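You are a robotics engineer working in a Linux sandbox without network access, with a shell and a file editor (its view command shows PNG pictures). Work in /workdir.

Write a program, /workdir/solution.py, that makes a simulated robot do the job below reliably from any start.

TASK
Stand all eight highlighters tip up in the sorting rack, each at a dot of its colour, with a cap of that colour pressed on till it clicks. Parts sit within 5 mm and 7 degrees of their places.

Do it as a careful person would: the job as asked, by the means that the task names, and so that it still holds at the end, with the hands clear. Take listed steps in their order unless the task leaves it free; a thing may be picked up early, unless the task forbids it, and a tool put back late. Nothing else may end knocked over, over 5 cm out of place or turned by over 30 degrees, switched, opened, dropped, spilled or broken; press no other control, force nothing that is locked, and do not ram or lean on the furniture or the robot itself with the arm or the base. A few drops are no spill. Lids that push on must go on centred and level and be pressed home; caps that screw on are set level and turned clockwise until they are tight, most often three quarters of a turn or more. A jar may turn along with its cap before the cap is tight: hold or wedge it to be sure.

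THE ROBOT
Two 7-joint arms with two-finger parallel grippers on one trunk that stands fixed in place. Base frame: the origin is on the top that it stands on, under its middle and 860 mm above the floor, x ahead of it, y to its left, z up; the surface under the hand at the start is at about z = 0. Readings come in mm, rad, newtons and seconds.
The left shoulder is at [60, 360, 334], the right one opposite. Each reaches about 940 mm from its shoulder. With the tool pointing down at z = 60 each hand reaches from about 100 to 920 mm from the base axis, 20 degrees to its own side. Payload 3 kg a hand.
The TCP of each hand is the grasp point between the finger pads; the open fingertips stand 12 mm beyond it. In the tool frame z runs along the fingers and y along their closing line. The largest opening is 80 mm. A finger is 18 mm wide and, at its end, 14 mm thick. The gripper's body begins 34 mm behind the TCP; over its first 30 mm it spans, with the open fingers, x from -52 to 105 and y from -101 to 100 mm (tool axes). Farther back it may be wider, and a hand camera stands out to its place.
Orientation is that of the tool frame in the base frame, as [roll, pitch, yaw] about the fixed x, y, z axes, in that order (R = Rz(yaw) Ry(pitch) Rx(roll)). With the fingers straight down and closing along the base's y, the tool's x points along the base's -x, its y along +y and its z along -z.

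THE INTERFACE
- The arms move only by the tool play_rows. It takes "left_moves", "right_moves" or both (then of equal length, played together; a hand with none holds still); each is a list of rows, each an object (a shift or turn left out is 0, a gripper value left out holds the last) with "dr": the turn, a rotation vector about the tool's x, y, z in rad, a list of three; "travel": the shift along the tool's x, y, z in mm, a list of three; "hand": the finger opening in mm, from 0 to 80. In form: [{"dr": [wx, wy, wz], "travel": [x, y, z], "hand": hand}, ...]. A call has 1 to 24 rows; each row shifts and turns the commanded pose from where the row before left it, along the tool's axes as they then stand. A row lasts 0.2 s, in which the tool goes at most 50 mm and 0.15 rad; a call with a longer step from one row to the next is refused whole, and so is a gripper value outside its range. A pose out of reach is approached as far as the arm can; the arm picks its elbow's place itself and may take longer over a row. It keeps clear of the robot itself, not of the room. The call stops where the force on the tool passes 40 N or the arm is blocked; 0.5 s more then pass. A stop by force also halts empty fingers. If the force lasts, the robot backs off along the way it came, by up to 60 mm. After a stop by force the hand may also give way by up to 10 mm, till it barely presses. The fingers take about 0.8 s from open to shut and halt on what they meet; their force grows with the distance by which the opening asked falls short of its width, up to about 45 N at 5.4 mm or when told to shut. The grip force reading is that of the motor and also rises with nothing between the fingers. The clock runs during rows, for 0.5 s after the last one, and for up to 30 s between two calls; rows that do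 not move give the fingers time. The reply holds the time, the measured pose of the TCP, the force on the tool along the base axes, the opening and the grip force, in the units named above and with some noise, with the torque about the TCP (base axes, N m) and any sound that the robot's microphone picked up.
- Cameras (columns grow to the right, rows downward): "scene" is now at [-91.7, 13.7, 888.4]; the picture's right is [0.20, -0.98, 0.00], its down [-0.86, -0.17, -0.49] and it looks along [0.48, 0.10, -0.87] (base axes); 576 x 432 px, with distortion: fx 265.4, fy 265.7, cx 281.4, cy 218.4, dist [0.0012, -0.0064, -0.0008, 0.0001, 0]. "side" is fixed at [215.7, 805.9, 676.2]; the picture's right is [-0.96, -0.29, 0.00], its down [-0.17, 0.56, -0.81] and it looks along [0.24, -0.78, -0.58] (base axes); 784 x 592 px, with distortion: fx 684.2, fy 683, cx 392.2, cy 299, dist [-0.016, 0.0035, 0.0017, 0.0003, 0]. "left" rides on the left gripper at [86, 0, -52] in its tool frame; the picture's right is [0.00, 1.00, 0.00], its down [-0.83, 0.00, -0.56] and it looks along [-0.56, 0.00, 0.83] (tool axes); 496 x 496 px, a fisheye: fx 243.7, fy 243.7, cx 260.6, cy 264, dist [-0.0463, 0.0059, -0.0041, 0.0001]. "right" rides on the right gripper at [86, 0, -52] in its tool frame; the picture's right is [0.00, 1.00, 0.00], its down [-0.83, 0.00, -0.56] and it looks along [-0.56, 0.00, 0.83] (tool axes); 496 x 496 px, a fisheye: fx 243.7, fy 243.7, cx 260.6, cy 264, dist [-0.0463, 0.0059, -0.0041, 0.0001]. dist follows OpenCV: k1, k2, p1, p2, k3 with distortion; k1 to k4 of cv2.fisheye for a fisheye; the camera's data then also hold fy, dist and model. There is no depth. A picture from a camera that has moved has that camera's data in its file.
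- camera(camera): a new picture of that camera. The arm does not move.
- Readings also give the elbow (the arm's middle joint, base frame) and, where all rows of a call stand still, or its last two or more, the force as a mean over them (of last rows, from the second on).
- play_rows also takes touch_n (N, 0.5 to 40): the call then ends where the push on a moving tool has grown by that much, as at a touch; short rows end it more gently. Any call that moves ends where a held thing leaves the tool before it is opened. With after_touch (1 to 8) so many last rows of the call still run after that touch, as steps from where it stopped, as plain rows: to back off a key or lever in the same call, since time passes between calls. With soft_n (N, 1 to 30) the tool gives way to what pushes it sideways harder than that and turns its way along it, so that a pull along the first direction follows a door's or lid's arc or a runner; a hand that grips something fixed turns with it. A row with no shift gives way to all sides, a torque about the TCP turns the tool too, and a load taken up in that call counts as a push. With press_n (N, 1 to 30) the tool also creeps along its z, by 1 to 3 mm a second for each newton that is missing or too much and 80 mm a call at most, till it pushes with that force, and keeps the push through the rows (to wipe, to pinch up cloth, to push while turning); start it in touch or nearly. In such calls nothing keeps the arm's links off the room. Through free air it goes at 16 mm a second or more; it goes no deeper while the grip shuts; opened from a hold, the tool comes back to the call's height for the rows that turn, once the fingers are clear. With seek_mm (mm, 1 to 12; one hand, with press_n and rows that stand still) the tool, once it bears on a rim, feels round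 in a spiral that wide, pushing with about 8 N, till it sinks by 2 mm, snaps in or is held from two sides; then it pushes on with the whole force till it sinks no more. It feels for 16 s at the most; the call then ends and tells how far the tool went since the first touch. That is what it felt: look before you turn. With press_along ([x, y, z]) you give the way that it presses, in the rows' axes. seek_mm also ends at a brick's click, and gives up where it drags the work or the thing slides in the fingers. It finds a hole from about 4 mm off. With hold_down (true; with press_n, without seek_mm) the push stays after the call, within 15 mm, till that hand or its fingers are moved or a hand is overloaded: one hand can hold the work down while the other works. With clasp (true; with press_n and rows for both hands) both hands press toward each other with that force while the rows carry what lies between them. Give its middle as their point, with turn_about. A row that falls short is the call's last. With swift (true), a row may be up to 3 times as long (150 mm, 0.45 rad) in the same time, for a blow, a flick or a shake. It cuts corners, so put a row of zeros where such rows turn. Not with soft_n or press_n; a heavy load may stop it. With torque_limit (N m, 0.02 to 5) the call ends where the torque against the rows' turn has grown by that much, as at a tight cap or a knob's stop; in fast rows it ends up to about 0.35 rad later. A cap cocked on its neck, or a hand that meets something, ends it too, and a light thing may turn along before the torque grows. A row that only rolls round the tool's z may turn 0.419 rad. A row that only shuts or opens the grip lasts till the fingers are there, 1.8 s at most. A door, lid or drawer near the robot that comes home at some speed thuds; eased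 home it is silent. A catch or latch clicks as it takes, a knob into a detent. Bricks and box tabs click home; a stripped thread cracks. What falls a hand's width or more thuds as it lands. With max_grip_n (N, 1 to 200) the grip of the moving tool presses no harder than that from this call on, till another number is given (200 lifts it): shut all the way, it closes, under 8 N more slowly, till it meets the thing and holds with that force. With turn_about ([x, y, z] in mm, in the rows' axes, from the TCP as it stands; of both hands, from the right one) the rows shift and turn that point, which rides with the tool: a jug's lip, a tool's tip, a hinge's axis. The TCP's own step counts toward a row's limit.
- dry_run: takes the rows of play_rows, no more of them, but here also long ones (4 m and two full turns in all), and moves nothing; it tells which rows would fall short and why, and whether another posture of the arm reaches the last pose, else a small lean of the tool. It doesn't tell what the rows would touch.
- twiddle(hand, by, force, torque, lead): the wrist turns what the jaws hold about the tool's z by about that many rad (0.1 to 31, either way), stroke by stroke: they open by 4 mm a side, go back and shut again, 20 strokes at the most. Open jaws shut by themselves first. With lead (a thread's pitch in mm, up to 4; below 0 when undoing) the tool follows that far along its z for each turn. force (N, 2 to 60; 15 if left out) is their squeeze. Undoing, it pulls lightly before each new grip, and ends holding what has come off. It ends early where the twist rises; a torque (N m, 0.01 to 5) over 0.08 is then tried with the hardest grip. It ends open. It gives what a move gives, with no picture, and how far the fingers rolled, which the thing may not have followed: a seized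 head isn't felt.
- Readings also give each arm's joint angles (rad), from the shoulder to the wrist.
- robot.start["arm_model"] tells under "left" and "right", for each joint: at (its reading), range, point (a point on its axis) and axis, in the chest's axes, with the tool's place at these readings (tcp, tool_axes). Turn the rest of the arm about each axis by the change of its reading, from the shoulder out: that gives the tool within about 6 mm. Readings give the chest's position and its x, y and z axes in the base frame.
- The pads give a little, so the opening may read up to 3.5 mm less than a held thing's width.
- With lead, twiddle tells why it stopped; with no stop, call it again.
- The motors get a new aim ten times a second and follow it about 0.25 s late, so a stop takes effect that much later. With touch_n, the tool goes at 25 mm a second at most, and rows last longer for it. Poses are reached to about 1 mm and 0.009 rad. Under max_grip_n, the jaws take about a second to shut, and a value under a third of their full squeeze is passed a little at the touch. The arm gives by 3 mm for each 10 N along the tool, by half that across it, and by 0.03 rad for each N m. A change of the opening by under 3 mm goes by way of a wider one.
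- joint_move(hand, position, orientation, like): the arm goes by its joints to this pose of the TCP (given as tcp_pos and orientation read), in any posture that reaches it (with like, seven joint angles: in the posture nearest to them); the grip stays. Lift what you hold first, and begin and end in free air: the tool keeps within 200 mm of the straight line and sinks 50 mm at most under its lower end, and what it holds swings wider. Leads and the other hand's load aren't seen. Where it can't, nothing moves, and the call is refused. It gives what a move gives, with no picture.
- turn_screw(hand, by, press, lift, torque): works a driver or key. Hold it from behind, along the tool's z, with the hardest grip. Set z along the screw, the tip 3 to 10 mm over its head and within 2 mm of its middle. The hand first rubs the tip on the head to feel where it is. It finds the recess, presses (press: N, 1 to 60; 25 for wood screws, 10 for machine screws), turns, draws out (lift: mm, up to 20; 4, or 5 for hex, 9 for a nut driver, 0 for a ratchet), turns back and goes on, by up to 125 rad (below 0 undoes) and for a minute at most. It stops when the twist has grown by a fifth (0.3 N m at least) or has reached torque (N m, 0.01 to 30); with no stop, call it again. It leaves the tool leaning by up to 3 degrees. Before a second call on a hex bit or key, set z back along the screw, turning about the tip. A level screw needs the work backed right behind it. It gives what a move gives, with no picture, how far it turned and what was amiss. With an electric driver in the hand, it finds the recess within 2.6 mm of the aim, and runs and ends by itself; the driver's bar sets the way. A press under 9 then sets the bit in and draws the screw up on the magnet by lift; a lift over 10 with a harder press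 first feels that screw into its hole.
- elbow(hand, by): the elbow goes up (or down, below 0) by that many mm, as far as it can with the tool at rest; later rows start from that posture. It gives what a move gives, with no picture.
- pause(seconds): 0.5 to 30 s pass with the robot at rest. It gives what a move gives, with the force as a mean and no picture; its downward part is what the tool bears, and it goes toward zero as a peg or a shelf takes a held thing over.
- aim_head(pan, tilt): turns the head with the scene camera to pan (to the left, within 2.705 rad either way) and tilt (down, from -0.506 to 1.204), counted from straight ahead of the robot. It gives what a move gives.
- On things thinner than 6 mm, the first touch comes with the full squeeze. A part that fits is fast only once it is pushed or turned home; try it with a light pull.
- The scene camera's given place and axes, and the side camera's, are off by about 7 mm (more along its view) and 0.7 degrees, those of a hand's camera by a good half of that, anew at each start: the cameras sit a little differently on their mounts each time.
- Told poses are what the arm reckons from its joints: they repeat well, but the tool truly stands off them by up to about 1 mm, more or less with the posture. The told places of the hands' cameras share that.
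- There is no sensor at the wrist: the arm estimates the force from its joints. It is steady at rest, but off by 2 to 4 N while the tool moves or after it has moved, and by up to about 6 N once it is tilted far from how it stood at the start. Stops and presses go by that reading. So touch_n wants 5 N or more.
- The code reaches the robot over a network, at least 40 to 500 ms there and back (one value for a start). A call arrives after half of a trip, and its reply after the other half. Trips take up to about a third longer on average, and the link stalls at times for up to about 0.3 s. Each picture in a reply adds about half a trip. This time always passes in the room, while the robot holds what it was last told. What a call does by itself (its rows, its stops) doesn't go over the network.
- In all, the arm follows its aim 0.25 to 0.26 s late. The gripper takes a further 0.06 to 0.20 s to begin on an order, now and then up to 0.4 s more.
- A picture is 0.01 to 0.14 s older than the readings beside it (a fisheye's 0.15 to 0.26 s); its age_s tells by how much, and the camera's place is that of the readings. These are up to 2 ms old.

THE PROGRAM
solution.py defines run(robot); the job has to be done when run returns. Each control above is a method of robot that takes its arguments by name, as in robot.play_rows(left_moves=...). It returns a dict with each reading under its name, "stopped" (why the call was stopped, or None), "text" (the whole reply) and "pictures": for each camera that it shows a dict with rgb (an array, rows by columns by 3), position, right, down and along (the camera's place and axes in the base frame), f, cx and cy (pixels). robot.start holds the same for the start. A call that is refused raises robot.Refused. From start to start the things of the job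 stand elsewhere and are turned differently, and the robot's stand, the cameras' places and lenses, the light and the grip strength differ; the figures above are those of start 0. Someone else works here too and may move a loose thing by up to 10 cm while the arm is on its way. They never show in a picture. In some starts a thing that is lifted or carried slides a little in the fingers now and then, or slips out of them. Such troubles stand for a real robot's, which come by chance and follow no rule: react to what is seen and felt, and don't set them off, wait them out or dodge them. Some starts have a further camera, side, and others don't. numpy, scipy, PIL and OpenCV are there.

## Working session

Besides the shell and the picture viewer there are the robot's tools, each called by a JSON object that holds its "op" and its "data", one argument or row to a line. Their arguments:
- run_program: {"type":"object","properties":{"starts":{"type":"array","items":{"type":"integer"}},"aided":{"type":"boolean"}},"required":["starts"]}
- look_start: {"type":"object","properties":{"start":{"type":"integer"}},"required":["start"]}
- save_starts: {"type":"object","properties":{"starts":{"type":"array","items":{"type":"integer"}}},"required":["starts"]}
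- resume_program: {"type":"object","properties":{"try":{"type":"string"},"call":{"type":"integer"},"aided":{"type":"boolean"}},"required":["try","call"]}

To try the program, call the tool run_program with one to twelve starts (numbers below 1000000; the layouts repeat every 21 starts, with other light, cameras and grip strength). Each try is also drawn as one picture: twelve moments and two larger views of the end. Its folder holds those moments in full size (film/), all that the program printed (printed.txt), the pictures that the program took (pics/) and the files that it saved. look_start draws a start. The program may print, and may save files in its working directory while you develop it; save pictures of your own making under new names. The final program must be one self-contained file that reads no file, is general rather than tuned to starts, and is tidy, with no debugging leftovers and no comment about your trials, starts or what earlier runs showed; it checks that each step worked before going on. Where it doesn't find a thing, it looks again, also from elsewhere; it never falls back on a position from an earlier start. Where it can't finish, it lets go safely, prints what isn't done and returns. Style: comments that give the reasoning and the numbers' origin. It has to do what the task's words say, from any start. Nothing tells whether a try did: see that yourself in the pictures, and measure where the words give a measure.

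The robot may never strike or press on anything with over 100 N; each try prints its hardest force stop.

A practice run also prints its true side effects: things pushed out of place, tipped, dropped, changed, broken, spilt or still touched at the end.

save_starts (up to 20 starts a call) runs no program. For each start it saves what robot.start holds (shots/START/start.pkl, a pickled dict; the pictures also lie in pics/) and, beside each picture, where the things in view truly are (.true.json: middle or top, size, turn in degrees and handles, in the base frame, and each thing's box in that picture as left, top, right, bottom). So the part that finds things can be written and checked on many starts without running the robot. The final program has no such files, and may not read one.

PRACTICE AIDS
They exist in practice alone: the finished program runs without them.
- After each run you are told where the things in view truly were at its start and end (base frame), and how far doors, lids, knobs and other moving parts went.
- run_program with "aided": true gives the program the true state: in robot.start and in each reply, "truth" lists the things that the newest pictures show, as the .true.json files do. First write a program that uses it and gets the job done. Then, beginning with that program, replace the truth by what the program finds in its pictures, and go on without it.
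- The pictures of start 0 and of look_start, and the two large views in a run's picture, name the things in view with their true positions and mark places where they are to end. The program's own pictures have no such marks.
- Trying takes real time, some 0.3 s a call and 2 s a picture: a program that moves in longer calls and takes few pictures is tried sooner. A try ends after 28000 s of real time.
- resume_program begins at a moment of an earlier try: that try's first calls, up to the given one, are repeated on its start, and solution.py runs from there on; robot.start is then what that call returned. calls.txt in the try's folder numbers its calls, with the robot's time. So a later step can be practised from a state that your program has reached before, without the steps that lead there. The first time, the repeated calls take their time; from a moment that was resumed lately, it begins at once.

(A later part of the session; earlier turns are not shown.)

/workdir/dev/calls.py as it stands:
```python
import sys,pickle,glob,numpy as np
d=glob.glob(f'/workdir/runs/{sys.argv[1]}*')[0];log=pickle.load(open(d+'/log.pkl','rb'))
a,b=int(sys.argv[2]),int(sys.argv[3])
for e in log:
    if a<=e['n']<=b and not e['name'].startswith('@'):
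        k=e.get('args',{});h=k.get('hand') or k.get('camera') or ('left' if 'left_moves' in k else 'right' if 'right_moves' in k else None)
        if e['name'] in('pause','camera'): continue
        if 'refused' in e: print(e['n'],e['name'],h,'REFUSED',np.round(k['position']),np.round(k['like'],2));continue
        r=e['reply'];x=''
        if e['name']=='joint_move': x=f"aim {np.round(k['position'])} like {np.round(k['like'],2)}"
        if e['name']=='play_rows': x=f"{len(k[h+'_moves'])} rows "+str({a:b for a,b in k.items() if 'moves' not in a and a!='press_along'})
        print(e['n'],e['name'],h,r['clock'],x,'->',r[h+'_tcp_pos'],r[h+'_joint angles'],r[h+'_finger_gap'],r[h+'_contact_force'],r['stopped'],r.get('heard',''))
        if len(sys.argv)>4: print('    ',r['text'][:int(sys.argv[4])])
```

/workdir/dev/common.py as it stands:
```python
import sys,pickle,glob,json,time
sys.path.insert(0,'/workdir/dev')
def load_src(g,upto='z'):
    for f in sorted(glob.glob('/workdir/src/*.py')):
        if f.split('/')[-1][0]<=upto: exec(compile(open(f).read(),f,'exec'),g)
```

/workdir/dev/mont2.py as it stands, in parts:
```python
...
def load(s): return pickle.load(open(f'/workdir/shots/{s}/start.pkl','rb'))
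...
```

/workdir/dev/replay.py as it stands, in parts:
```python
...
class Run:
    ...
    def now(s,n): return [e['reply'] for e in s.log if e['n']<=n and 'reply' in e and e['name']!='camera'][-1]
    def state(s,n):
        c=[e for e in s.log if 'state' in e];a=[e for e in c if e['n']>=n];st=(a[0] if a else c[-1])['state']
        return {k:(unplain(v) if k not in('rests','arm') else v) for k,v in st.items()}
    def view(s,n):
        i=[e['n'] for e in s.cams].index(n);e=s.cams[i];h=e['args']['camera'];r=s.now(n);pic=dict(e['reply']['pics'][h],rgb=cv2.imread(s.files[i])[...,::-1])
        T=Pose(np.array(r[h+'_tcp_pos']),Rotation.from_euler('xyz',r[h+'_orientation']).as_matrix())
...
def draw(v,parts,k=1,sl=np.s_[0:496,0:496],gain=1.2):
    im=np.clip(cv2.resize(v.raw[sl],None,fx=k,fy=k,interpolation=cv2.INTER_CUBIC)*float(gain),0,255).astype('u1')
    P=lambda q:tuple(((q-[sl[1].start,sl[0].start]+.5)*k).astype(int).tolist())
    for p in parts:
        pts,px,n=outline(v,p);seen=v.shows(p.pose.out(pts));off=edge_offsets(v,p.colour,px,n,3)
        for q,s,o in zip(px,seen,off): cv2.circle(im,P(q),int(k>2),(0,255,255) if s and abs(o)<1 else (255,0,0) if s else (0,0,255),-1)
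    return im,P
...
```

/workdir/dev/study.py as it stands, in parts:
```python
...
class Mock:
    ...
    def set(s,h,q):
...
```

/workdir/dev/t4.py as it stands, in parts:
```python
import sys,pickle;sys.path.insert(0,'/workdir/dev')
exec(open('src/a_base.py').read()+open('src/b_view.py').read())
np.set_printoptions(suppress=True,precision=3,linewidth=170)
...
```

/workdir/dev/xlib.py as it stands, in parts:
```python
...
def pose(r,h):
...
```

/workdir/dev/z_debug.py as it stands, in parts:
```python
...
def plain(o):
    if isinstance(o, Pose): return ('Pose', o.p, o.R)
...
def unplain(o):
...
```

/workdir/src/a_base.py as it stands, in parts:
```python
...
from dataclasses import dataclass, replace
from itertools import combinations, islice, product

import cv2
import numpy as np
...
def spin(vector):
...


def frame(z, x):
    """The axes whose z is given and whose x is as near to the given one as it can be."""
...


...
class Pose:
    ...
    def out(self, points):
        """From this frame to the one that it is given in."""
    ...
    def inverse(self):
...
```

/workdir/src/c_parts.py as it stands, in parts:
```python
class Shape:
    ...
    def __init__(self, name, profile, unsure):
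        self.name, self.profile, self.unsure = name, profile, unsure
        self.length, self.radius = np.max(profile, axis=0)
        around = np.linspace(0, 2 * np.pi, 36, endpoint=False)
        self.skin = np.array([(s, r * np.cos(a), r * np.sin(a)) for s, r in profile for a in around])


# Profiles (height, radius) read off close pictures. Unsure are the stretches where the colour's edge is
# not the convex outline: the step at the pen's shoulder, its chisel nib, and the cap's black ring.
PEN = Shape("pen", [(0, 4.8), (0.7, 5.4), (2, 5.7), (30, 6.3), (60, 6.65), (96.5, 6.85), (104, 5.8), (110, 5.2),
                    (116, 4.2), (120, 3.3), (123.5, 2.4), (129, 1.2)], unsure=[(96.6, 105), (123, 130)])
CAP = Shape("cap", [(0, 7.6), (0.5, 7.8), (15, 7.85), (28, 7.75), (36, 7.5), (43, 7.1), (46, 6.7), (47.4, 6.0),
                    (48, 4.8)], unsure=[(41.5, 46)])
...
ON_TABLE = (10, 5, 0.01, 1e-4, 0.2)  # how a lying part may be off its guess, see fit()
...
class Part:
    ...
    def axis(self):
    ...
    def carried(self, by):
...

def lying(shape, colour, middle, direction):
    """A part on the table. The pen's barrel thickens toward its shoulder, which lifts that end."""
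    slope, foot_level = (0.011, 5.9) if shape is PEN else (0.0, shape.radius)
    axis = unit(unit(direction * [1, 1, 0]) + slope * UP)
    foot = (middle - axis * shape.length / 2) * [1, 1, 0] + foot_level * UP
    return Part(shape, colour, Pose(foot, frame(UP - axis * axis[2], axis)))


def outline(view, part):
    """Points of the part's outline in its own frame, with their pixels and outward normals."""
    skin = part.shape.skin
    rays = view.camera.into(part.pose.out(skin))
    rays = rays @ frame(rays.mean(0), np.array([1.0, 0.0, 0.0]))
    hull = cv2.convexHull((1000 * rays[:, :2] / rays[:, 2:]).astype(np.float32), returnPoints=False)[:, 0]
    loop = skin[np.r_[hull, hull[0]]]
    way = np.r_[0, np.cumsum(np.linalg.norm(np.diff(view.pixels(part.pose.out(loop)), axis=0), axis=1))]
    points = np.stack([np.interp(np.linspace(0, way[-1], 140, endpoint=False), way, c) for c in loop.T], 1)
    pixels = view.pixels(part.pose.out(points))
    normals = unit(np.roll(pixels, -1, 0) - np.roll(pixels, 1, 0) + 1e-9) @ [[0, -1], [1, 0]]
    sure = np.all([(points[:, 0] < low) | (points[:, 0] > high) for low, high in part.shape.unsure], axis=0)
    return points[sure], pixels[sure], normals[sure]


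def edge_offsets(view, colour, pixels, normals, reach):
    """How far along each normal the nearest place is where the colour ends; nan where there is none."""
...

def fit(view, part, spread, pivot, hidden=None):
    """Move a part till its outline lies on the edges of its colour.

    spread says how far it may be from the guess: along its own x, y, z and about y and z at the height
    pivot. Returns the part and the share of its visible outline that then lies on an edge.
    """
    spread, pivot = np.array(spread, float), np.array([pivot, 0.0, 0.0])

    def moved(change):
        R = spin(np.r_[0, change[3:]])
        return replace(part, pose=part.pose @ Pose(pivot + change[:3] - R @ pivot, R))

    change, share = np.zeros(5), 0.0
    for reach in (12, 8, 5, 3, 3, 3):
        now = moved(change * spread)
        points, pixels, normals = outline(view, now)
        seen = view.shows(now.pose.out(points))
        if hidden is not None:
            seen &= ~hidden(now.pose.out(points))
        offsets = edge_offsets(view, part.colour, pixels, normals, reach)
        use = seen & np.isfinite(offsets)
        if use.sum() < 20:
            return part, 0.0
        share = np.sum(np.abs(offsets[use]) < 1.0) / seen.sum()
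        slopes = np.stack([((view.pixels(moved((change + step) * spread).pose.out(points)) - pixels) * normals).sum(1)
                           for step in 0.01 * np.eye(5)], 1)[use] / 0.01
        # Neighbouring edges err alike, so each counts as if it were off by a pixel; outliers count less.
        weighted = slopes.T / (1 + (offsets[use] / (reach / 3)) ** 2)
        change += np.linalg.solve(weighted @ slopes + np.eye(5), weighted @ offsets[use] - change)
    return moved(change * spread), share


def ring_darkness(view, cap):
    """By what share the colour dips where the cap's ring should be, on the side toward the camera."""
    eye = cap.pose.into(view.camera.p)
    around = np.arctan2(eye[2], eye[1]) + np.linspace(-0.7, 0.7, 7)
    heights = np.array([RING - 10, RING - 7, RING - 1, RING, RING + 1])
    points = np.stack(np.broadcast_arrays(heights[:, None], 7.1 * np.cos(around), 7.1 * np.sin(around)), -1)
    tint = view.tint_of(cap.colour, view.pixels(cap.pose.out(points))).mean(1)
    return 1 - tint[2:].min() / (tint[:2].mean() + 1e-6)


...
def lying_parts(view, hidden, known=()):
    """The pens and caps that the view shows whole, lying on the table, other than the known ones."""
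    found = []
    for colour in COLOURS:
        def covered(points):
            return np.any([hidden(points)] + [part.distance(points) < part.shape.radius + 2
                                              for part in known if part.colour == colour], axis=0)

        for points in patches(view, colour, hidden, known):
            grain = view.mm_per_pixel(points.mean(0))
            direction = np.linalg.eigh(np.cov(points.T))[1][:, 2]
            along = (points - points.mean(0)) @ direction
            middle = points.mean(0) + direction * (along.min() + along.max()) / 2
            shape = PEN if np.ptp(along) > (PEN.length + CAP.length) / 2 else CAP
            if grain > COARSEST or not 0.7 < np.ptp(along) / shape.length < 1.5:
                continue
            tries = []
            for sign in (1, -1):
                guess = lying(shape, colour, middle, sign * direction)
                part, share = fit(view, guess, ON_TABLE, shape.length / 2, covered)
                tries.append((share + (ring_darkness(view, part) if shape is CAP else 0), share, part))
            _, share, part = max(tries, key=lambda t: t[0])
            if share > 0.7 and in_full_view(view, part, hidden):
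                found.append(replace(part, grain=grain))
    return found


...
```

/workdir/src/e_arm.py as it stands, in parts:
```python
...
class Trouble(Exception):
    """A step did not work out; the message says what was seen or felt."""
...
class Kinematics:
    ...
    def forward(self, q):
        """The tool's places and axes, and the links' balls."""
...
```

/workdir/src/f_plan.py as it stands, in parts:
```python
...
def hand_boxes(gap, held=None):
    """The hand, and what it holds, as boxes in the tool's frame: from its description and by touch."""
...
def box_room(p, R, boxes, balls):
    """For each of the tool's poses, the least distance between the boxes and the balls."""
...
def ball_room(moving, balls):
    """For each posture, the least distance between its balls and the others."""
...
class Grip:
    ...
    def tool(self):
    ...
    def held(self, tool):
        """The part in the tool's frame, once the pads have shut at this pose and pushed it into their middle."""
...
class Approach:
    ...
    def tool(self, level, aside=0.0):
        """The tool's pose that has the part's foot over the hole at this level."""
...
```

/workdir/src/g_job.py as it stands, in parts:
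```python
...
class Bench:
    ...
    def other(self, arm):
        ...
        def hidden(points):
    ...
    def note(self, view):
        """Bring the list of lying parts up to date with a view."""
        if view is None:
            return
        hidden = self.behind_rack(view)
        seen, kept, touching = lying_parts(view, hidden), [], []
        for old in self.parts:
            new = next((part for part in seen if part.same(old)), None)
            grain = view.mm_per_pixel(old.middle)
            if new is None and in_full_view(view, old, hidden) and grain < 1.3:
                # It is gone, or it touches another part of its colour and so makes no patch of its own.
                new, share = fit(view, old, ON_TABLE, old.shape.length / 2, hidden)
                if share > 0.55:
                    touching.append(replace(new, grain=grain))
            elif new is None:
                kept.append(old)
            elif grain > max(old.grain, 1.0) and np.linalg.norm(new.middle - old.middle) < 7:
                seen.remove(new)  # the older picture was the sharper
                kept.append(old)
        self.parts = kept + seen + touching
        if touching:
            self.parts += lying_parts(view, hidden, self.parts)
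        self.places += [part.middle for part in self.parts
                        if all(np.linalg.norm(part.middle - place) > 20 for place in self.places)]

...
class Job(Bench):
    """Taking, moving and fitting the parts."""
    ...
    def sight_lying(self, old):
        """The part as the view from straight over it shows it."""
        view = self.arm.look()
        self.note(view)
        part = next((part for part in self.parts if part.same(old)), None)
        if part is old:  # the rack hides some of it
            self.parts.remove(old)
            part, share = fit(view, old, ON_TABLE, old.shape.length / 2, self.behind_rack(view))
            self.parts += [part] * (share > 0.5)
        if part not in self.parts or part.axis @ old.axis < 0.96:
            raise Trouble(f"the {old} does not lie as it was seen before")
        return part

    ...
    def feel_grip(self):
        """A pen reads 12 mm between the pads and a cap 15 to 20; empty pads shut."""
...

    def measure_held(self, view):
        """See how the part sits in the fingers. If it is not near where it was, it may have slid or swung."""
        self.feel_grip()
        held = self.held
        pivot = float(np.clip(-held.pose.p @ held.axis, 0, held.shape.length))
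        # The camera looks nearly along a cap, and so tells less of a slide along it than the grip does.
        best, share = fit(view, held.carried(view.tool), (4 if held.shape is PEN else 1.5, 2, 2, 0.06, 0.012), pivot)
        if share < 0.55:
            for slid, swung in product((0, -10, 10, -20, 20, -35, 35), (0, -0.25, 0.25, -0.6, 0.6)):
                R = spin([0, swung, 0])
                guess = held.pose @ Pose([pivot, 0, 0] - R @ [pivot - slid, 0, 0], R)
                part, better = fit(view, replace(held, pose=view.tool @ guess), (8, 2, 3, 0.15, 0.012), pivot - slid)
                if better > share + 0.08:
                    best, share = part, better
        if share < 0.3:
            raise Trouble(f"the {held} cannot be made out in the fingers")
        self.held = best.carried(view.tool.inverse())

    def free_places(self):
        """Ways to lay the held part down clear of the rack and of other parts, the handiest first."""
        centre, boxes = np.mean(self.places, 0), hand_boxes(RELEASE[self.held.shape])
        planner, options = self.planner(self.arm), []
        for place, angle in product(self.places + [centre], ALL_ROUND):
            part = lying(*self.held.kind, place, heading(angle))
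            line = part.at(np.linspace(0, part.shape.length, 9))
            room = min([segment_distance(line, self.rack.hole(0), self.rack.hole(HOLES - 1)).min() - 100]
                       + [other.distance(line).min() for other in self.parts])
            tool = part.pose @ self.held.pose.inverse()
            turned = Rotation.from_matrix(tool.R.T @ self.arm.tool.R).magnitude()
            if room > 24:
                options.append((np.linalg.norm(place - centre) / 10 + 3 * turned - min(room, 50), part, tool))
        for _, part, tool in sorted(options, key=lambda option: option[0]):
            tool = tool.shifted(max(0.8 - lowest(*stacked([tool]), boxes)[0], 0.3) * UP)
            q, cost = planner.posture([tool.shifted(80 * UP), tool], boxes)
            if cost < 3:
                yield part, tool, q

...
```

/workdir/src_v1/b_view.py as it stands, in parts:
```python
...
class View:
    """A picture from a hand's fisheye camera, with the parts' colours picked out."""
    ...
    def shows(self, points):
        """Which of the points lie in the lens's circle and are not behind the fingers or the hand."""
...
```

View /workdir/view/a.png

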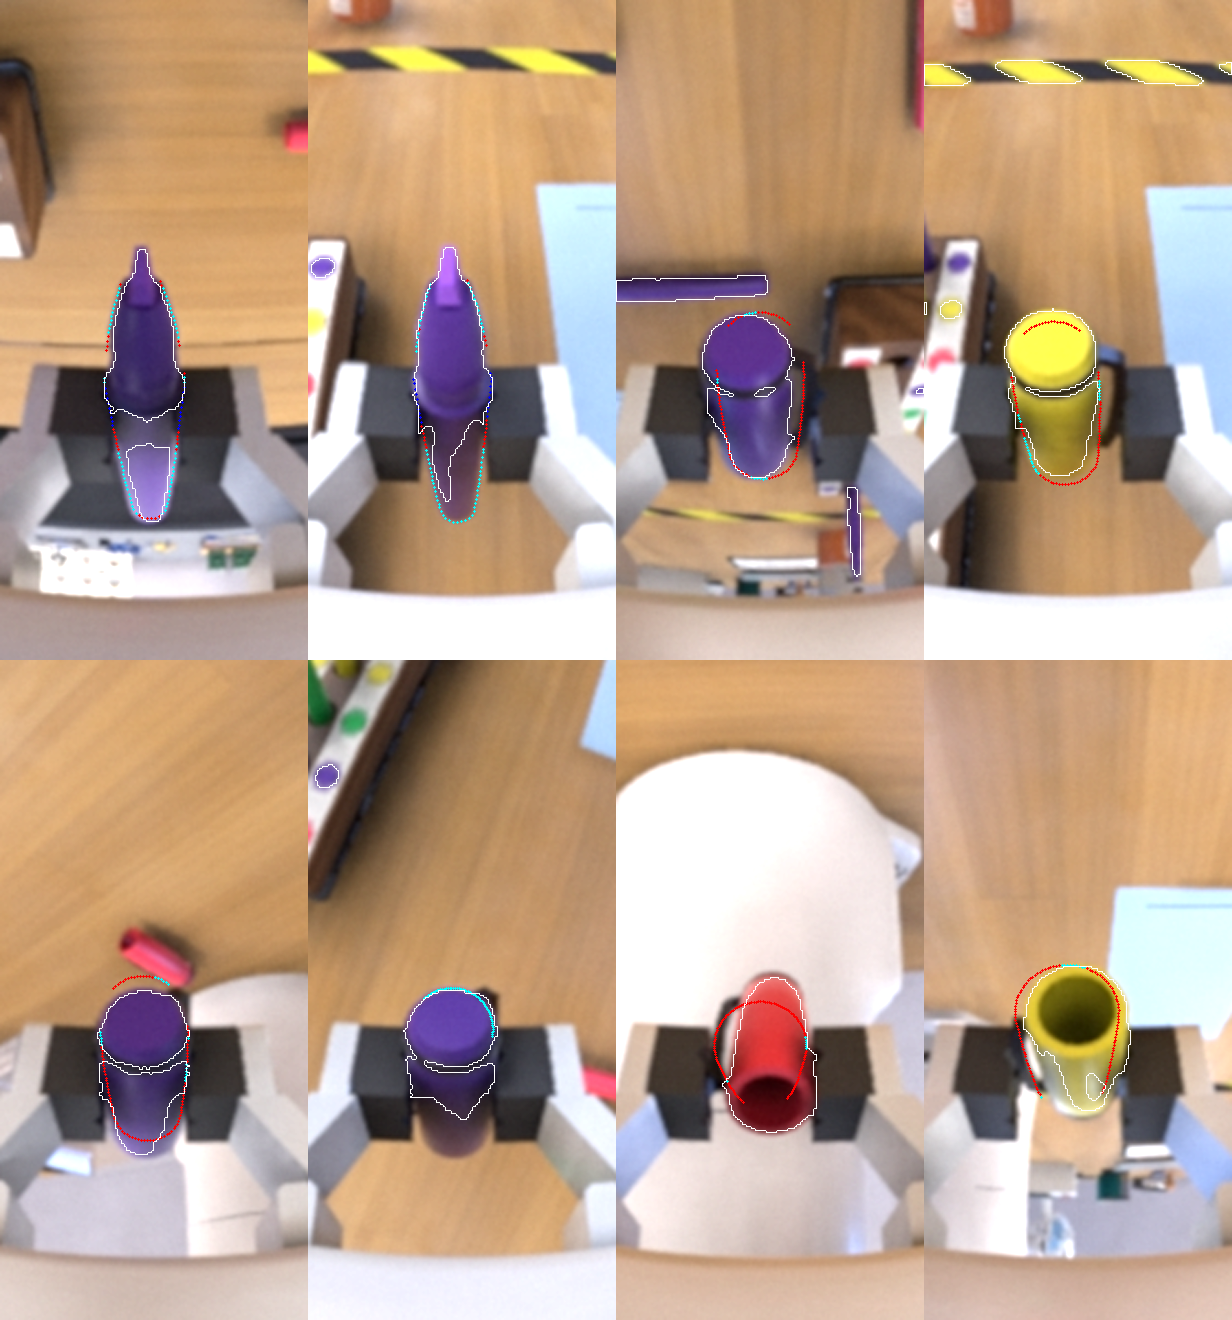

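```bash
cd /workdir && python - <<'E'
import sys;sys.path.insert(0,'dev')
from replay import *
R=Run('015')
for e in R.log:
    if 468<=e['n']<=491 and 'reply' in e:
        r=e['reply'];t=r.get('truth') or []
        c=[x for x in t if 'cap' in x['name'] and x['centre'][1]>100]
        print(e['n'],e['name'],r.get('clock'),r.get('right_tcp_pos'),r.get('right_finger_gap'),r.get('right_contact_force'),r.get('stopped'),[(x['centre'],x['yaw'],x['tilt']) for x in c])
E
python dev/calls.py 015 143 148; python dev/calls.py 015 430 436;python dev/calls.py 015 499 514
```

```text
468 joint_move 976.8 [575.9, -32.5, 378.6] 34.0 [-0.4, -2.0, -0.2] None [([179.0, 347.0, 8.0], -88.0, 90)]
469 joint_move 979.2 [195.3, 343.5, 115.7] 34.0 [1.6, -2.9, 0.1] None [([179.0, 347.0, 8.0], -88.0, 90)]
470 pause 980.6 [195.7, 343.6, 116.4] 34.0 [1.4, -2.1, -0.2] None [([179.0, 347.0, 8.0], -88.0, 90)]
471 camera None None None None None [([179.0, 347.0, 8.0], -88.0, 90)]
472 play_rows 983.8 [194.5, 344.3, 40.8] 34.0 [1.2, -2.5, -0.3] None [([179.0, 347.0, 8.0], -88.0, 90)]
473 play_rows 986.5 [194.6, 344.2, 15.6] 34.0 [1.1, -3.8, 0.2] None [([179.0, 347.0, 8.0], -88.0, 90)]
474 play_rows 988.2 [194.6, 344.3, 15.9] 18.6 [0.7, -3.5, 0.3] None [([178.0, 345.0, 8.0], 87.0, 90)]
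475 play_rows 990.4 [194.4, 344.4, 145.5] 18.8 [0.5, -2.9, -0.2] None [([181.0, 345.0, 131.0], 1.0, 131)]
476 pause 992.0 [194.2, 344.5, 146.3] 18.8 [0.7, -2.6, 0.0] None [([181.0, 345.0, 132.0], 2.0, 131)]
477 camera None None None None None [([181.0, 345.0, 132.0], 2.0, 131)]
478 joint_move 997.5 [333.5, 219.7, 161.8] 18.8 [2.6, -3.3, 1.0] None [([314.0, 220.0, 160.0], 115.0, 89)]
479 play_rows 999.0 [333.5, 220.0, 106.5] 18.8 [1.5, -2.6, 2.8] None [([314.0, 220.0, 105.0], 116.0, 89)]
480 play_rows 1001.8 [333.1, 219.7, 82.4] 18.8 [2.4, -2.7, 3.2] None [([313.0, 220.0, 81.0], 118.0, 89)]
481 play_rows 1003.3 [333.1, 219.6, 82.2] 29.8 [2.1, -2.8, 3.4] None [([387.0, 239.0, 7.0], -109.0, 90)]
482 play_rows 1005.0 [333.0, 219.1, 162.3] 29.8 [2.4, -2.9, 1.4] None [([387.0, 239.0, 7.0], -109.0, 90)]
483 pause 1006.5 [333.3, 219.4, 162.1] 29.8 [2.7, -2.7, 1.0] None [([387.0, 239.0, 7.0], -109.0, 90)]
484 camera None None None None None [([387.0, 239.0, 7.0], -109.0, 90)]
485 joint_move 1012.1 [449.6, -500.7, 520.1] 29.8 [0.6, -2.5, 0.3] None [([387.0, 239.0, 7.0], -109.0, 90)]
486 play_rows 1013.7 [450.0, -500.3, 519.9] 29.8 [0.9, -2.2, -0.6] None [([387.0, 239.0, 7.0], -109.0, 90)]
487 joint_move 1016.5 [449.9, -500.4, 519.9] 29.8 [0.4, -2.9, -1.1] None [([387.0, 239.0, 7.0], -109.0, 90)]
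488 joint_move 1019.7 [450.0, -500.3, 519.9] 29.8 [0.7, -3.1, -0.1] None [([387.0, 239.0, 7.0], -109.0, 90)]
489 pause 1021.1 [450.0, -500.3, 519.9] 29.8 [0.9, -3.1, 0.0] None [([387.0, 239.0, 7.0], -109.0, 90)]
490 camera None None None None None [([387.0, 239.0, 7.0], -109.0, 90)]
491 play_rows 1025.5 [450.0, -500.4, 519.9] 29.8 [-0.5, -2.4, -1.1] None [([387.0, 239.0, 7.0], -109.0, 90)]
145 joint_move left REFUSED [342. -18. 153.] [0.41 0.22 0.2  2.67 2.12 1.22 0.2 ]
146 joint_move left 293.0 aim [368.  61. 237.] like [ 0.41 -0.22  0.11  2.71  1.45  0.92 -0.71] -> [367.9, 61.1, 236.7] [0.407, -0.22, 0.11, 2.714, 1.443, 0.923, -0.716] 12.5 [0.7, -1.0, -0.2] None 
147 joint_move left 295.6 aim [342. -18. 153.] like [0.41 0.22 0.2  2.67 2.12 1.22 0.2 ] -> [341.2, -17.4, 153.1] [0.436, 0.218, 0.18, 2.67, 2.121, 1.222, 0.201] 12.5 [0.5, -1.1, 0.6] None 
431 joint_move right 895.0 aim [362.  66. 198.] like [ 1.12  0.36 -0.01  1.94 -0.47  1.37  0.71] -> [362.1, 66.2, 197.8] [1.098, 0.363, 0.019, 1.937, -0.478, 1.374, 0.719] 12.2 [-0.9, -0.6, 0.2] None 
432 joint_move right REFUSED [274.  65. 154.] [ 1.38  0.73  0.1   1.8  -0.9   1.96 -0.42]
433 joint_move right 898.4 aim [ 450. -500.  520.] like [ 0.   -0.46 -0.26  2.04 -0.12  1.55 -0.23] -> [449.2, -500.8, 520.2] [-0.005, -0.461, -0.257, 2.039, -0.119, 1.55, -0.234] 12.2 [0.1, -2.0, -0.9] None 
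434 joint_move right 901.2 aim [414. -38. 299.] like [ 0.98  0.36  0.08  1.84 -0.73  1.95 -0.42] -> [413.4, -37.2, 298.3] [0.967, 0.361, 0.098, 1.84, -0.738, 1.948, -0.421] 12.2 [-1.1, 1.1, 1.4] None 
435 joint_move right REFUSED [274.  65. 154.] [ 1.38  0.73  0.1   1.8  -0.9   1.96 -0.42]
436 joint_move right 906.9 aim [328. 201.  98.] like [ 0.91  0.56  0.21  1.95 -0.09  0.63 -1.19] -> [327.9, 201.3, 97.5] [0.911, 0.557, 0.211, 1.957, -0.099, 0.623, -1.194] 12.2 [0.7, -1.2, -0.8] None 
501 joint_move left REFUSED [521. 147. 177.] [-0.63  0.42  0.72  2.37  1.37  1.1   0.49]
502 joint_move left REFUSED [552. 201. 188.] [-0.69  0.13  0.98  2.47  1.88  0.38 -0.81]
503 joint_move left 1046.9 aim [491. 231. 181.] like [-1.    0.3   1.38  2.38  2.51 -0.22 -2.06] -> [491.1, 231.6, 180.4] [-1.019, 0.298, 1.414, 2.4, 2.421, -0.22, -1.955] 15.0 [3.0, 0.0, 0.0] None 
504 joint_move left REFUSED [521. 147. 177.] [-0.63  0.42  0.72  2.37  1.37  1.1   0.49]
505 joint_move left REFUSED [654. 276. 419.] [-0.58 -0.14  0.6   2.17  1.1   0.75 -1.  ]
506 joint_move left REFUSED [629. 266. 310.] [-1.3  -0.38  1.4   2.35  1.74  0.62 -1.19]
507 joint_move left REFUSED [629. 266. 370.] [-0.99 -0.34  1.08  2.33  1.51  0.58 -1.  ]
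508 joint_move left REFUSED [629. 266. 450.] [-0.8  -0.39  0.84  2.27  1.27  0.67 -0.76]
509 play_rows left 1050.4 1 rows {} -> [490.7, 231.2, 190.6] [-1.087, 0.314, 1.487, 2.391, 2.433, -0.255, -1.97] 15.0 [2.0, 0.0, -0.4] None 
510 joint_move left REFUSED [582.  59. 177.] [0.2  0.78 0.01 1.57 1.05 1.74 0.68]
511 joint_move left REFUSED [695. 100. 298.] [-0.33  0.39  0.61  2.    1.76  0.82 -0.52]
512 joint_move left 1054.1 aim [635. 164. 278.] like [-0.87  0.27  1.22  2.23  1.91  0.29 -1.  ] -> [634.5, 163.8, 277.6] [-0.866, 0.267, 1.223, 2.225, 1.911, 0.288, -1.009] 15.0 [2.0, -1.0, -0.7] None 
513 joint_move left 1058.2 aim [582.  59. 177.] like [0.2  0.78 0.01 1.57 1.05 1.74 0.68] -> [581.6, 58.6, 176.4] [0.204, 0.782, -0.002, 1.569, 1.054, 1.749, 0.681] 14.8 [-0.1, -1.3, 1.2] None 
```

```bash
cd /workdir && cat > dev/t22.py <<'E'
from replay import *
import study
def paths(name):
    R=Run(name);st=dict(R.log[0]['reply']);st['pictures']=st['pics']
    class M: start=st;Refused=Exception
    j=Job(M);now=st;out=[]
    for e in R.log:
        if e['name']=='joint_move':
            k=e['args'];out.append((name,e['n'],k['hand'],'refused' in e,np.array(now[k['hand']+'_joint angles']),np.array(k['like']),np.array(now[('left' if k['hand']=='right' else 'right')+'_joint angles']),now[k['hand']+'_finger_gap'],e['reply']['clock']-now['clock'] if 'reply' in e else 0))
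        if 'reply' in e and e['name']!='camera': now=e['reply']
    return j,out
def rooms(j,hand,a,b,o,gap):
    arm=j.arms[hand=='left'];oth=j.other(arm);p,R,B=arm.forward(np.linspace(a,b,30));bx=hand_boxes(gap);OB=oth.forward(o[None])[2][0]
    return dict(pole=ball_room(B,j.pole),foot=ball_room(B,oth.foot),oth=ball_room(B,OB),own=ball_room(B[:,-8:],arm.foot),sh=ball_room(B[:,-8:],B[:,:6]),hsh=box_room(p,R,bx,B[:,:6]),hfoot=box_room(p,R,bx,np.vstack([arm.foot,oth.foot])),hpole=box_room(p,R,bx,j.pole),hoth=box_room(p,R,bx,OB),fore=box_room(p,R,bx,B[:,10:15]),q6=100*np.linspace(a,b,30)[:,5])
if __name__=='__main__':
  acc={};seen=set()
  for name in sys.argv[1:]:
    j,P=paths(name);print(j.arms[0].low,j.arms[0].high)
    for _,n,hand,ref,a,b,o,gap,dt in P:
        r=rooms(j,hand,a,b,o,gap)
        if ref:
            key=tuple(np.round(np.r_[a,b],1))
            if key in seen: continue
            seen.add(key);print(name,n,hand[0],' '.join(f'{k}:{v.min():.0f}/{v[-1]:.0f}' for k,v in r.items() if v.min()<70))
        else:
            for k,v in r.items(): acc.setdefault(k,[]).append(v.min())
  for k,v in acc.items(): print(k,np.round(np.sort(v)[:14]))
E
python dev/t22.py 015 012_start6 012_start11 2>&1 | tail -60
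```

```text
[-2.86 -1.73 -2.86  0.1  -2.86 -0.58 -3.65] [2.86 1.73 2.86 3.04 2.86 3.12 2.08]
015 145 l sh:60/113 q6:69/122
015 432 r pole:36/36 foot:20/20 oth:15/16
015 435 r pole:36/36 foot:20/20 oth:16/16
015 501 l q6:-44/110
015 502 l q6:-44/38
015 504 l q6:-22/110
015 505 l q6:-22/75
015 506 l q6:-22/62
015 507 l q6:-22/58
015 508 l q6:-22/67
015 510 l q6:-26/174
015 511 l q6:-26/82
[-2.86 -1.73 -2.86  0.1  -2.86 -0.58 -3.65] [2.86 1.73 2.86 3.04 2.86 3.12 2.08]
012_start6 178 r oth:9/9 hfoot:35/35 hoth:35/35
012_start6 181 r oth:9/9 hfoot:35/35 hoth:35/35
012_start6 184 r oth:9/9 hfoot:35/35 hoth:35/35
012_start6 187 r oth:9/9 hfoot:35/35 hoth:35/35
012_start6 196 r oth:9/9 hfoot:35/35 hoth:35/35
012_start6 198 r oth:9/9 hfoot:35/35 hoth:35/35
012_start6 200 r oth:9/9 hfoot:35/35 hoth:35/35
012_start6 203 r oth:9/9 hfoot:35/35 hoth:35/35
012_start6 205 r oth:9/9 hfoot:35/35 hoth:35/35
012_start6 207 r oth:8/9 hfoot:35/35 hoth:35/35
012_start6 209 r oth:9/9 hfoot:35/35 hoth:35/35
012_start6 1682 r oth:44/44 hfoot:17/17 hoth:8/8 q6:31/31
012_start6 1684 r oth:44/44 hfoot:17/17 hoth:8/8 q6:31/31
012_start6 1686 r oth:40/44 hfoot:17/17 hoth:8/8 q6:31/31
012_start6 1689 r oth:38/44 hfoot:17/17 hoth:8/8 q6:31/31
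012_start6 1692 r oth:31/44 hfoot:17/17 hoth:8/8 q6:31/31
012_start6 1695 r oth:36/44 hfoot:17/17 hoth:8/8 q6:31/31
012_start6 1698 r oth:34/44 hfoot:17/17 hoth:7/8 q6:31/31
012_start6 1701 r oth:30/44 hfoot:17/17 hoth:8/8 q6:31/31
012_start6 1703 r oth:27/44 hfoot:17/17 hoth:7/8 q6:31/31
012_start6 1705 r oth:36/44 hfoot:17/17 hoth:8/8 q6:28/31
012_start6 1708 r oth:33/44 hfoot:17/17 hoth:7/8 q6:31/31
012_start6 1711 r oth:29/44 hfoot:17/17 hoth:8/8 q6:31/31
[-2.86 -1.73 -2.86  0.1  -2.86 -0.58 -3.65] [2.86 1.73 2.86 3.04 2.86 3.12 2.08]
pole [14. 15. 26. 29. 32. 33. 33. 34. 35. 38. 44. 44. 44. 46.]
foot [55. 55. 55. 56. 56. 57. 80. 80. 80. 81. 82. 83. 83. 83.]
oth [10. 11. 18. 21. 26. 27. 28. 28. 28. 28. 29. 33. 34. 34.]
own [111. 120. 127. 134. 155. 156. 166. 167. 168. 169. 172. 177. 183. 185.]
sh [ 45.  53.  55.  60.  67.  70.  87.  95. 100. 110. 112. 113. 113. 115.]
hsh [ 81. 119. 119. 119. 120. 120. 120. 120. 120. 120. 121. 121. 121. 121.]
hfoot [34. 34. 40. 40. 40. 43. 45. 46. 48. 50. 52. 53. 53. 54.]
hpole [20. 31. 45. 60. 65. 72. 80. 80. 81. 82. 91. 92. 95. 97.]
hoth [14. 14. 15. 15. 15. 15. 15. 16. 16. 16. 16. 16. 16. 16.]
fore [43. 44. 45. 46. 47. 47. 48. 51. 52. 59. 60. 62. 63. 65.]
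q6 [-57. -44. -32. -26.  13.  14.  15.  15.  22.  23.  23.  23.  23.  23.]
```

```bash
cd /workdir && cat > dev/t23.py <<'E'
# collect held views
from replay import *
data=[]
for name in sys.argv[1:]:
    R=Run(name)
    for e in R.log:
        if e['name']=='@measure_held' and e['n']<700 and e['state']['held']:
            try: v=R.view(e['n'])
            except Exception as x: print('skip',e['n'],x);continue
            h=unplain(e['state']['held']);w=h.carried(v.tool)
            T=[t for t in v.truth or [] if ('cap' in t['name'])==(h.shape is CAP)]
            if not T: continue
            t=min(T,key=lambda t:np.linalg.norm(t['centre']-w.middle))
            if np.linalg.norm(t['centre']-w.middle)>30: continue
            i=[c['n'] for c in R.cams].index(e['n']);c=R.cams[i]
            data.append(dict(run=name,n=e['n'],pic=c['reply']['pics'][v.hand],file=R.files[i],tool=plain(v.tool),mount=plain(v.tool.inverse()@v.camera),gap=v.gap,held=plain(h),centre=np.array(t['centre']),tilt=t['tilt']))
pickle.dump(data,open('dev/held.pkl','wb'));print(len(data))
E
sed -i "s/return {k:(unplain(v) if k not in('rests','arm') else v) for k,v in st.items()}/return {k:(unplain(v) if k not in('rests','arm','placed') else v) for k,v in st.items()}/" dev/replay.py
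python dev/t23.py 015 012_start6 011 010 2>&1 | tail -5
```

```text
    R=Run(name)
  File "/workdir/dev/replay.py", line 8, in __init__
    s.cams=[e for e in s.log if e['name']=='camera'];s.files=sorted((f for f in glob.glob(s.dir+'/pics/*.png') if not f.split('/')[-1].startswith('000_')),key=lambda f:int(f.split('/')[-1].split('_')[0]))
                                ~^^^^^^^^
KeyError: 'name'
```

```bash
cd /workdir && python dev/t23.py 015 012_start6 011 2>&1 | tail -5; cat > dev/t24.py <<'E'
from replay import *
D=pickle.load(open('dev/held.pkl','rb'))
for d in D:
    d['view']=View(dict(d['pic'],rgb=cv2.imread(d['file'])[...,::-1]),unplain(d['tool']),unplain(d['mount']),d['gap']);d['view'].raw=cv2.imread(d['file'])[...,::-1].copy();d['h']=unplain(d['held'])
def err(d,w):
    e=(w.middle-d['centre'])@w.pose.R
    return e,np.degrees(np.arccos(w.axis[2]))-d['tilt']
def matched(view,part):
    points,pixels,normals=outline(view,part);seen=view.shows(part.pose.out(points));off=edge_offsets(view,part.colour,pixels,normals,3)
    step=np.median(np.linalg.norm(np.diff(pixels,axis=0),axis=1))
    return step*np.sum(seen&(np.abs(off)<1)),step*seen.sum()
if __name__=='__main__':
  for d in D:
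    v,held=d['view'],d['h'];pivot=float(np.clip(-held.pose.p@held.axis,0,held.shape.length))
    best,share=fit(v,held.carried(v.tool),(4 if held.shape is PEN else 1.5,2,2,0.06,0.012),pivot)
    m=matched(v,best);alts=[]
    for slid,swung in product((0,-10,10,-20,20),(0,-.25,.25,-.6,.6)):
        R=spin([0,swung,0]);guess=held.pose@Pose([pivot,0,0]-R@[pivot-slid,0,0],R)
        part,better=fit(v,replace(held,pose=v.tool@guess),(8,2,3,.15,.012),pivot-slid)
        if np.linalg.norm(part.pose.p-best.pose.p)>5: alts.append((matched(v,part),part))
    a=max(alts,key=lambda a:a[0][0]);e,t=err(d,best);ea,ta=err(d,a[1])
    print(d['run'][:3],d['n'],str(held)[:12].ljust(10),f'{m[0]:4.0f}/{m[1]:3.0f}',np.round(e,1),f'{t:.1f}','| alt',f'{a[0][0]:4.0f}/{a[0][1]:3.0f}',np.round(ea,1),f'{ta:.0f}','<<<' if a[0][0]>m[0] else '')
E
time python dev/t24.py
```

```text
74
015 61 purple pen  136/172 [-2.2  0.7 -1.5] 0.8 | alt  100/381 [21.6  0.9 -5.6] 14 
015 65 purple pen  141/185 [-1.8  0.1 -1.2] -0.5 | alt  105/426 [30.3  0.3 -4.3] 16 
015 82 purple cap  130/154 [-1.   2.5 -0.9] 0.6 | alt  110/216 [ 5.3  2.6 -3.4] 16 
015 86 purple cap   92/152 [-1.8  2.5 -0.9] 0.7 | alt   74/130 [ 15.7   3.3 -10. ] 46 
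015 102 yellow pen  157/186 [-1.3  0.5 -0.7] 0.8 | alt  111/368 [24.4  0.5 -4.1] 14 
015 106 yellow pen  163/193 [-0.1  0.6 -0.5] 0.1 | alt  124/433 [31.   0.7 -3. ] 17 
015 123 yellow cap  111/149 [-1.1  2.  -0.4] 0.7 | alt  110/196 [ 22.1   2.8 -10.3] -48 
015 127 yellow cap  103/156 [-1.6  3.  -0.8] 0.7 | alt   70/112 [ 17.    3.7 -10. ] 44 
015 144 red pen     181/205 [ 0.2  0.4 -0.7] 1.1 | alt  123/186 [ -5.2   0.9 -24.4] -51 
015 149 red pen     164/184 [ 0.9  0.3 -0.6] -0.7 | alt  120/176 [ -7.    0.8 -24.9] 50 
015 167 red cap     100/127 [-0.2  2.2 -0. ] 0.3 | alt   90/229 [21.9  2.9 -9.4] -50 
015 170 red cap      94/126 [1.  2.2 0.4] -0.1 | alt   83/193 [ 7.7  2.4 -1.5] 13 
015 188 green pen   144/162 [-2.   0.7 -0. ] 0.8 | alt   88/148 [ -8.3   1.6 -17.6] -38 
015 192 green pen   112/151 [-2.2  0.5 -1.3] 0.4 | alt   81/144 [ -6.6   1.3 -21. ] 37 
015 210 green cap   121/144 [-0.4  2.2 -0.5] 0.5 | alt   95/192 [ 19.1   3.  -10.4] -55 
015 213 green cap    87/141 [-0.2  2.5 -1.5] 1.5 | alt   77/140 [-4.7  2.9 -4.3] 0 
015 229 yellow pen  120/137 [-2.4  0.4 -0.9] 1.6 | alt   87/368 [29.4  0.4 -2.4] 14 
015 232 yellow pen  124/151 [ 0.1  0.6 -0.9] -0.6 | alt   92/349 [25.9  0.9 -5.5] 13 
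015 250 yellow cap  121/149 [ 0.5  2.9 -0. ] 0.2 | alt   66/275 [-20.3   2.9   5.8] -23 
015 267 yellow cap  125/147 [-1.1  2.9 -0.1] 0.4 | alt  104/213 [ 4.1  2.9 -4.1] 18 
015 271 yellow cap  101/148 [-1.8  2.8 -1.6] 0.5 | alt   79/177 [ 20.6   3.6 -10.6] 46 
015 288 green pen   156/188 [-2.3  0.5 -0.7] 0.9 | alt  147/215 [-5.9  0.5 -1.4] 5 
015 292 green pen   170/191 [-1.8  0.6 -2. ] 0.7 | alt  106/440 [30.4  0.4 -2.3] 21 
015 309 green cap    97/148 [-1.2  2.4 -0.8] 0.4 | alt   81/197 [18.4  3.5 -9.6] -51 
015 313 green cap    86/142 [-3.1  3.4 -1.5] -0.4 | alt   73/126 [17.8  4.1 -9.2] 42 
015 330 purple pen  146/181 [-0.3  0.6  0.1] 1.0 | alt   95/442 [32.2  0.7 -2.1] 19 
015 334 purple pen  149/183 [-0.4  0.1 -0.7] -0.9 | alt  108/304 [16.8  0.3 -3.7] 8 
015 351 purple cap   59/114 [0.8 1.3 1.8] -0.4 | alt   81/127 [-4.6  1.5 -0.4] 2 <<<
015 368 purple cap   91/177 [0.6 2.2 0.7] 4.0 | alt   93/154 [-5.5  2.2 -1.2] 3 <<<
015 371 purple cap   40/ 40 [-5.6  1.3 -9.6] -34.0 | alt   81/161 [-1.3  1.3  1.1] 1 <<<Traceback (most recent call last):
  File "/workdir/dev/t24.py", line 19, in <module>
    part,better=fit(v,replace(held,pose=v.tool@guess),(8,2,3,.15,.012),pivot-slid)
                ~~~^^^^^^^^^^^^^^^^^^^^^^^^^^^^^^^^^^^^^^^^^^^^^^^^^^^^^^^^^^^^^^^
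  File "/workdir/src/c_parts.py", line 121, in fit
    offsets = edge_offsets(view, part.colour, pixels, normals, reach)
  File "/workdir/src/c_parts.py", line 90, in edge_offsets
    tint = view.tint_of(colour, pixels[:, None] + steps[:, None] * normals[:, None])
  File "/workdir/src/b_view.py", line 63, in tint_of
    return np.maximum(sign * self.sample(self.tint, pixels), 0) * (1 - self.sample(self.masks[other], pixels))
                             ~~~~~~~~~~~^^^^^^^^^^^^^^^^^^^
  File "/workdir/src/b_view.py", line 57, in sample
    return cv2.remap(image, pixels.astype(np.float32), None, cv2.INTER_LINEAR)
           ~~~~~~~~~^^^^^^^^^^^^^^^^^^^^^^^^^^^^^^^^^^^^^^^^^^^^^^^^^^^^^^^^^^
cv2.error: OpenCV(4.12.0) /io/opencv/modules/imgproc/src/imgwarp.cpp:1703: error: (-215:Assertion failed) !_map1.empty() in function 'remap'


real	0m8.045s
user	0m7.420s
sys	0m0.740s
```

```bash
cd /workdir && python - <<'E'
p='src/c_parts.py';s=open(p).read()
old=s[s.index("def fit(view"):s.index("def ring_darkness")]
new='''def fit(view, part, spread, pivot, hidden=None):
    """Move a part till its outline lies on the edges of its colour.

    spread says how far it may be from the guess: along its own x, y, z and about y and z at the height
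    pivot. Returns the part, the share of its visible outline that then lies on an edge, and that outline's
    length in pixels.
    """
    spread, pivot = np.array(spread, float), np.array([pivot, 0.0, 0.0])

    def moved(change):
        R = spin(np.r_[0, change[3:]])
        return replace(part, pose=part.pose @ Pose(pivot + change[:3] - R @ pivot, R))

    change = np.zeros(5)
    for reach in (12, 8, 5, 3, 3, 3):
        now = moved(change * spread)
        points, pixels, normals, step = outline(view, now)
        seen = view.shows(now.pose.out(points)) & now.shape.sure(points[:, 0])
        if hidden is not None:
            seen &= ~hidden(now.pose.out(points))
        offsets = edge_offsets(view, part.colour, pixels, normals, reach)
        use = seen & np.isfinite(offsets)
        if use.sum() < 20:
            return Fit(part, 0.0, 0.0)
        slopes = np.stack([((view.pixels(moved((change + nudge) * spread).pose.out(points)) - pixels) * normals).sum(1)
                           for nudge in 0.01 * np.eye(5)], 1)[use] / 0.01
        # Neighbouring edges err alike, so each counts as if it were off by a pixel; outliers count less.
        weighted = slopes.T / (1 + (offsets[use] / (reach / 3)) ** 2)
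        change += np.linalg.solve(weighted @ slopes + np.eye(5), weighted @ offsets[use] - change)
    return Fit(moved(change * spread), np.sum(np.abs(offsets[use]) < 1.0) / seen.sum(), step * seen.sum())


def in_fingers(view, held):
    """The best fit of a held part, given in the tool's frame. It may have slid along itself or swung between
    the pads. Short outlines fit by chance, so what counts is how much of one lies on edges."""
    pivot = float(np.clip(-held.pose.p @ held.axis, 0, held.shape.length))
    # The camera looks nearly along a cap, and so tells less of a slide along it than the grip does.
    fits = [fit(view, held.carried(view.tool), (4 if held.shape is PEN else 1.5, 2, 2, 0.06, 0.012), pivot)]
    for slid, swung in product((0, -8, 8, -17, 17, -30, 30), (0, -0.2, 0.2, -0.45, 0.45, -0.75, 0.75)):
        if -5 < pivot - slid < held.shape.length + 5:
            R = spin([0, swung, 0])
            guess = held.pose @ Pose([pivot, 0, 0] - R @ [pivot - slid, 0, 0], R)
            fits.append(fit(view, replace(held, pose=view.tool @ guess), (4, 2, 2, 0.12, 0.012), pivot - slid))
    return max(fits, key=lambda f: (f.share - 0.3) * f.length + BONUS * (f is fits[0]))
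BONUS=20

'''
s=s.replace(old,new)
s=s.replace('''    """Points of the part's outline in its own frame, with their pixels and outward normals."""''','''    """Points of the part's outline in its own frame, their pixels, outward normals and spacing."""''')
s=s.replace('''    sure = np.all([(points[:, 0] < low) | (points[:, 0] > high) for low, high in part.shape.unsure], axis=0)
    return points[sure], pixels[sure], normals[sure]
''','''    return points, pixels, normals, way[-1] / len(points)
''')
s=s.replace('''for s, r in profile for a in around])
''','''for s, r in profile for a in around])

    def sure(self, heights):
        return np.all([(heights < low) | (heights > high) for low, high in self.unsure], axis=0)
''')
s=s.replace('''def lying(shape''','''class Fit(NamedTuple):
    part: Part
    share: float  # of its visible outline, the share that lies on an edge
    length: float  # that outline's, in pixels


def lying(shape''')
s=s.replace('''    pivot. Returns the part, the share of its visible outline that then lies on an edge, and that outline's
    length in pixels.
''','''    pivot.
''')
s=s.replace("part, share = fit(view, guess, ON_TABLE","part, share, _ = fit(view, guess, ON_TABLE")
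open(p,'w').write(s)
p='src/a_base.py';s=open(p).read()
s=s.replace("islice, product\n","islice, product\nfrom typing import NamedTuple\n")
open(p,'w').write(s)
p='src/d_rack.py';s=open(p).read()
s=s.replace("part, share = fit(","part, share, _ = fit(")
open(p,'w').write(s)
p='src/g_job.py';s=open(p).read()
s=s.replace("new, share = fit(","new, share, _ = fit(").replace("part, share = fit(","part, share, _ = fit(")
old=s[s.index("    def measure_held"):s.index("    def free_places")]
new='''    def measure_held(self, view):
        self.feel_grip()
        part, share, _ = in_fingers(view, self.held)
        if share < 0.3:
            raise Trouble(f"the {self.held} cannot be made out in the fingers")
        self.held = part.carried(view.tool.inverse())

'''
s=s.replace(old,new)
open(p,'w').write(s)
p='dev/replay.py';s=open(p).read()
s=s.replace("pts,px,n=outline(v,p);seen=v.shows(p.pose.out(pts))","pts,px,n,_=outline(v,p);seen=v.shows(p.pose.out(pts))&p.shape.sure(pts[:,0])")
open(p,'w').write(s)
E
cat > dev/t25.py <<'E'
from t24 import *
import replay
rng=np.random.default_rng(0);t0=time.time();res={}
for d in D:
    v,held=d['view'],d['h']
    if (d['run'],d['n']) in(('015',371),('015',378),('015',385)): held=[x for x in D if x['n']==368][0]['h']
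    pivot=float(np.clip(-held.pose.p@held.axis,0,held.shape.length))
    for kind in ('none','small','large'):
        sc={'none':0,'small':1,'large':3}[kind];slid=rng.uniform(-5,5)*sc*(1 if held.shape is PEN else .7);sw=rng.uniform(-.15,.15)*sc;dz=rng.uniform(-2,2)*min(sc,1.5)
        R=spin([0,sw,0]);g=replace(held,pose=held.pose@Pose([pivot,0,dz]-R@[pivot-slid,0,0],R))
        f=in_fingers(v,g);e,t=err(d,f.part)
        footz=e[2]+np.radians(t)*held.shape.length/2*(1 if abs(f.part.axis[2])<.7 else 0)
        res.setdefault((held.shape.name,kind),[]).append([*e,t,f.share])
        if abs(e[0])>5 or abs(e[2])>3.2 or abs(t)>4: print(d['run'][:3],d['n'],held,kind,f'{slid:.0f} {sw:.2f} {dz:.1f}',np.round(e,1),f'{t:.1f} {f.share:.2f}')
for k,r in res.items(): r=np.array(r);print(k,len(r),np.median(r,0),np.std(r,0))
print((time.time()-t0)/len(D)/3)
E
python dev/t25.py
```

```text
015 127 yellow cap large -8 0.12 2.6 [-6.7  3.2 -4.1] 4.2 0.72
015 288 green pen large 2 -0.44 1.6 [-5.1  0.5 -2.5] 2.0 0.85
015 313 green cap large -9 -0.39 2.2 [-12.6   3.4   0.6] 8.7 0.75
015 351 purple cap small 1 0.12 -1.7 [-9.   1.6 -2.6] 4.3 0.64
015 351 purple cap large 7 -0.11 -1.0 [-6.8  1.6 -1.5] 3.2 0.68
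015 378 purple cap large 7 -0.07 2.9 [3.5 1.2 3.2] -2.8 0.65
015 385 purple cap small 3 -0.01 1.5 [1.4 1.7 3.5] -2.4 0.52
015 385 purple cap large 4 -0.19 1.6 [0.9 1.7 3.2] -1.9 0.55
015 500 red cap large -2 0.44 2.5 [ 3.4 -2.   3.2] -1.4 0.81
012 329 green cap large -8 -0.38 0.2 [-9.5  1.8  2.4] 5.3 0.71
011 82 purple cap large -7 -0.07 -0.7 [-5.2  2.1 -3. ] 2.7 0.81
011 85 purple cap large -7 0.22 1.0 [-7.5  1.5 -5.1] 0.3 0.46
011 123 yellow cap large 7 0.35 -2.5 [-8.5  2.1 -5.5] 5.0 0.66
011 128 yellow cap large -1 -0.33 -0.8 [-2.4  1.3  0.9] 4.2 0.73
('pen', 'none') 31 [-1.28  0.31 -0.86  0.38  0.84] [0.92 0.62 0.55 0.83 0.06]
('pen', 'small') 31 [-1.23  0.31 -0.69  0.36  0.84] [1.08 0.62 0.67 0.79 0.06]
('pen', 'large') 31 [-1.32  0.27 -0.93  0.41  0.85] [1.46 0.62 0.79 0.85 0.06]
('cap', 'none') 43 [-0.46  1.85 -0.42  0.21  0.71] [1.33 0.94 1.38 0.96 0.12]
('cap', 'small') 43 [-0.39  1.92  0.05  0.28  0.72] [2.1  0.93 1.54 1.2  0.11]
('cap', 'large') 43 [-0.97  1.96 -0.06  0.9   0.73] [3.72 0.95 2.1  2.23 0.11]
0.31139940184515874
```

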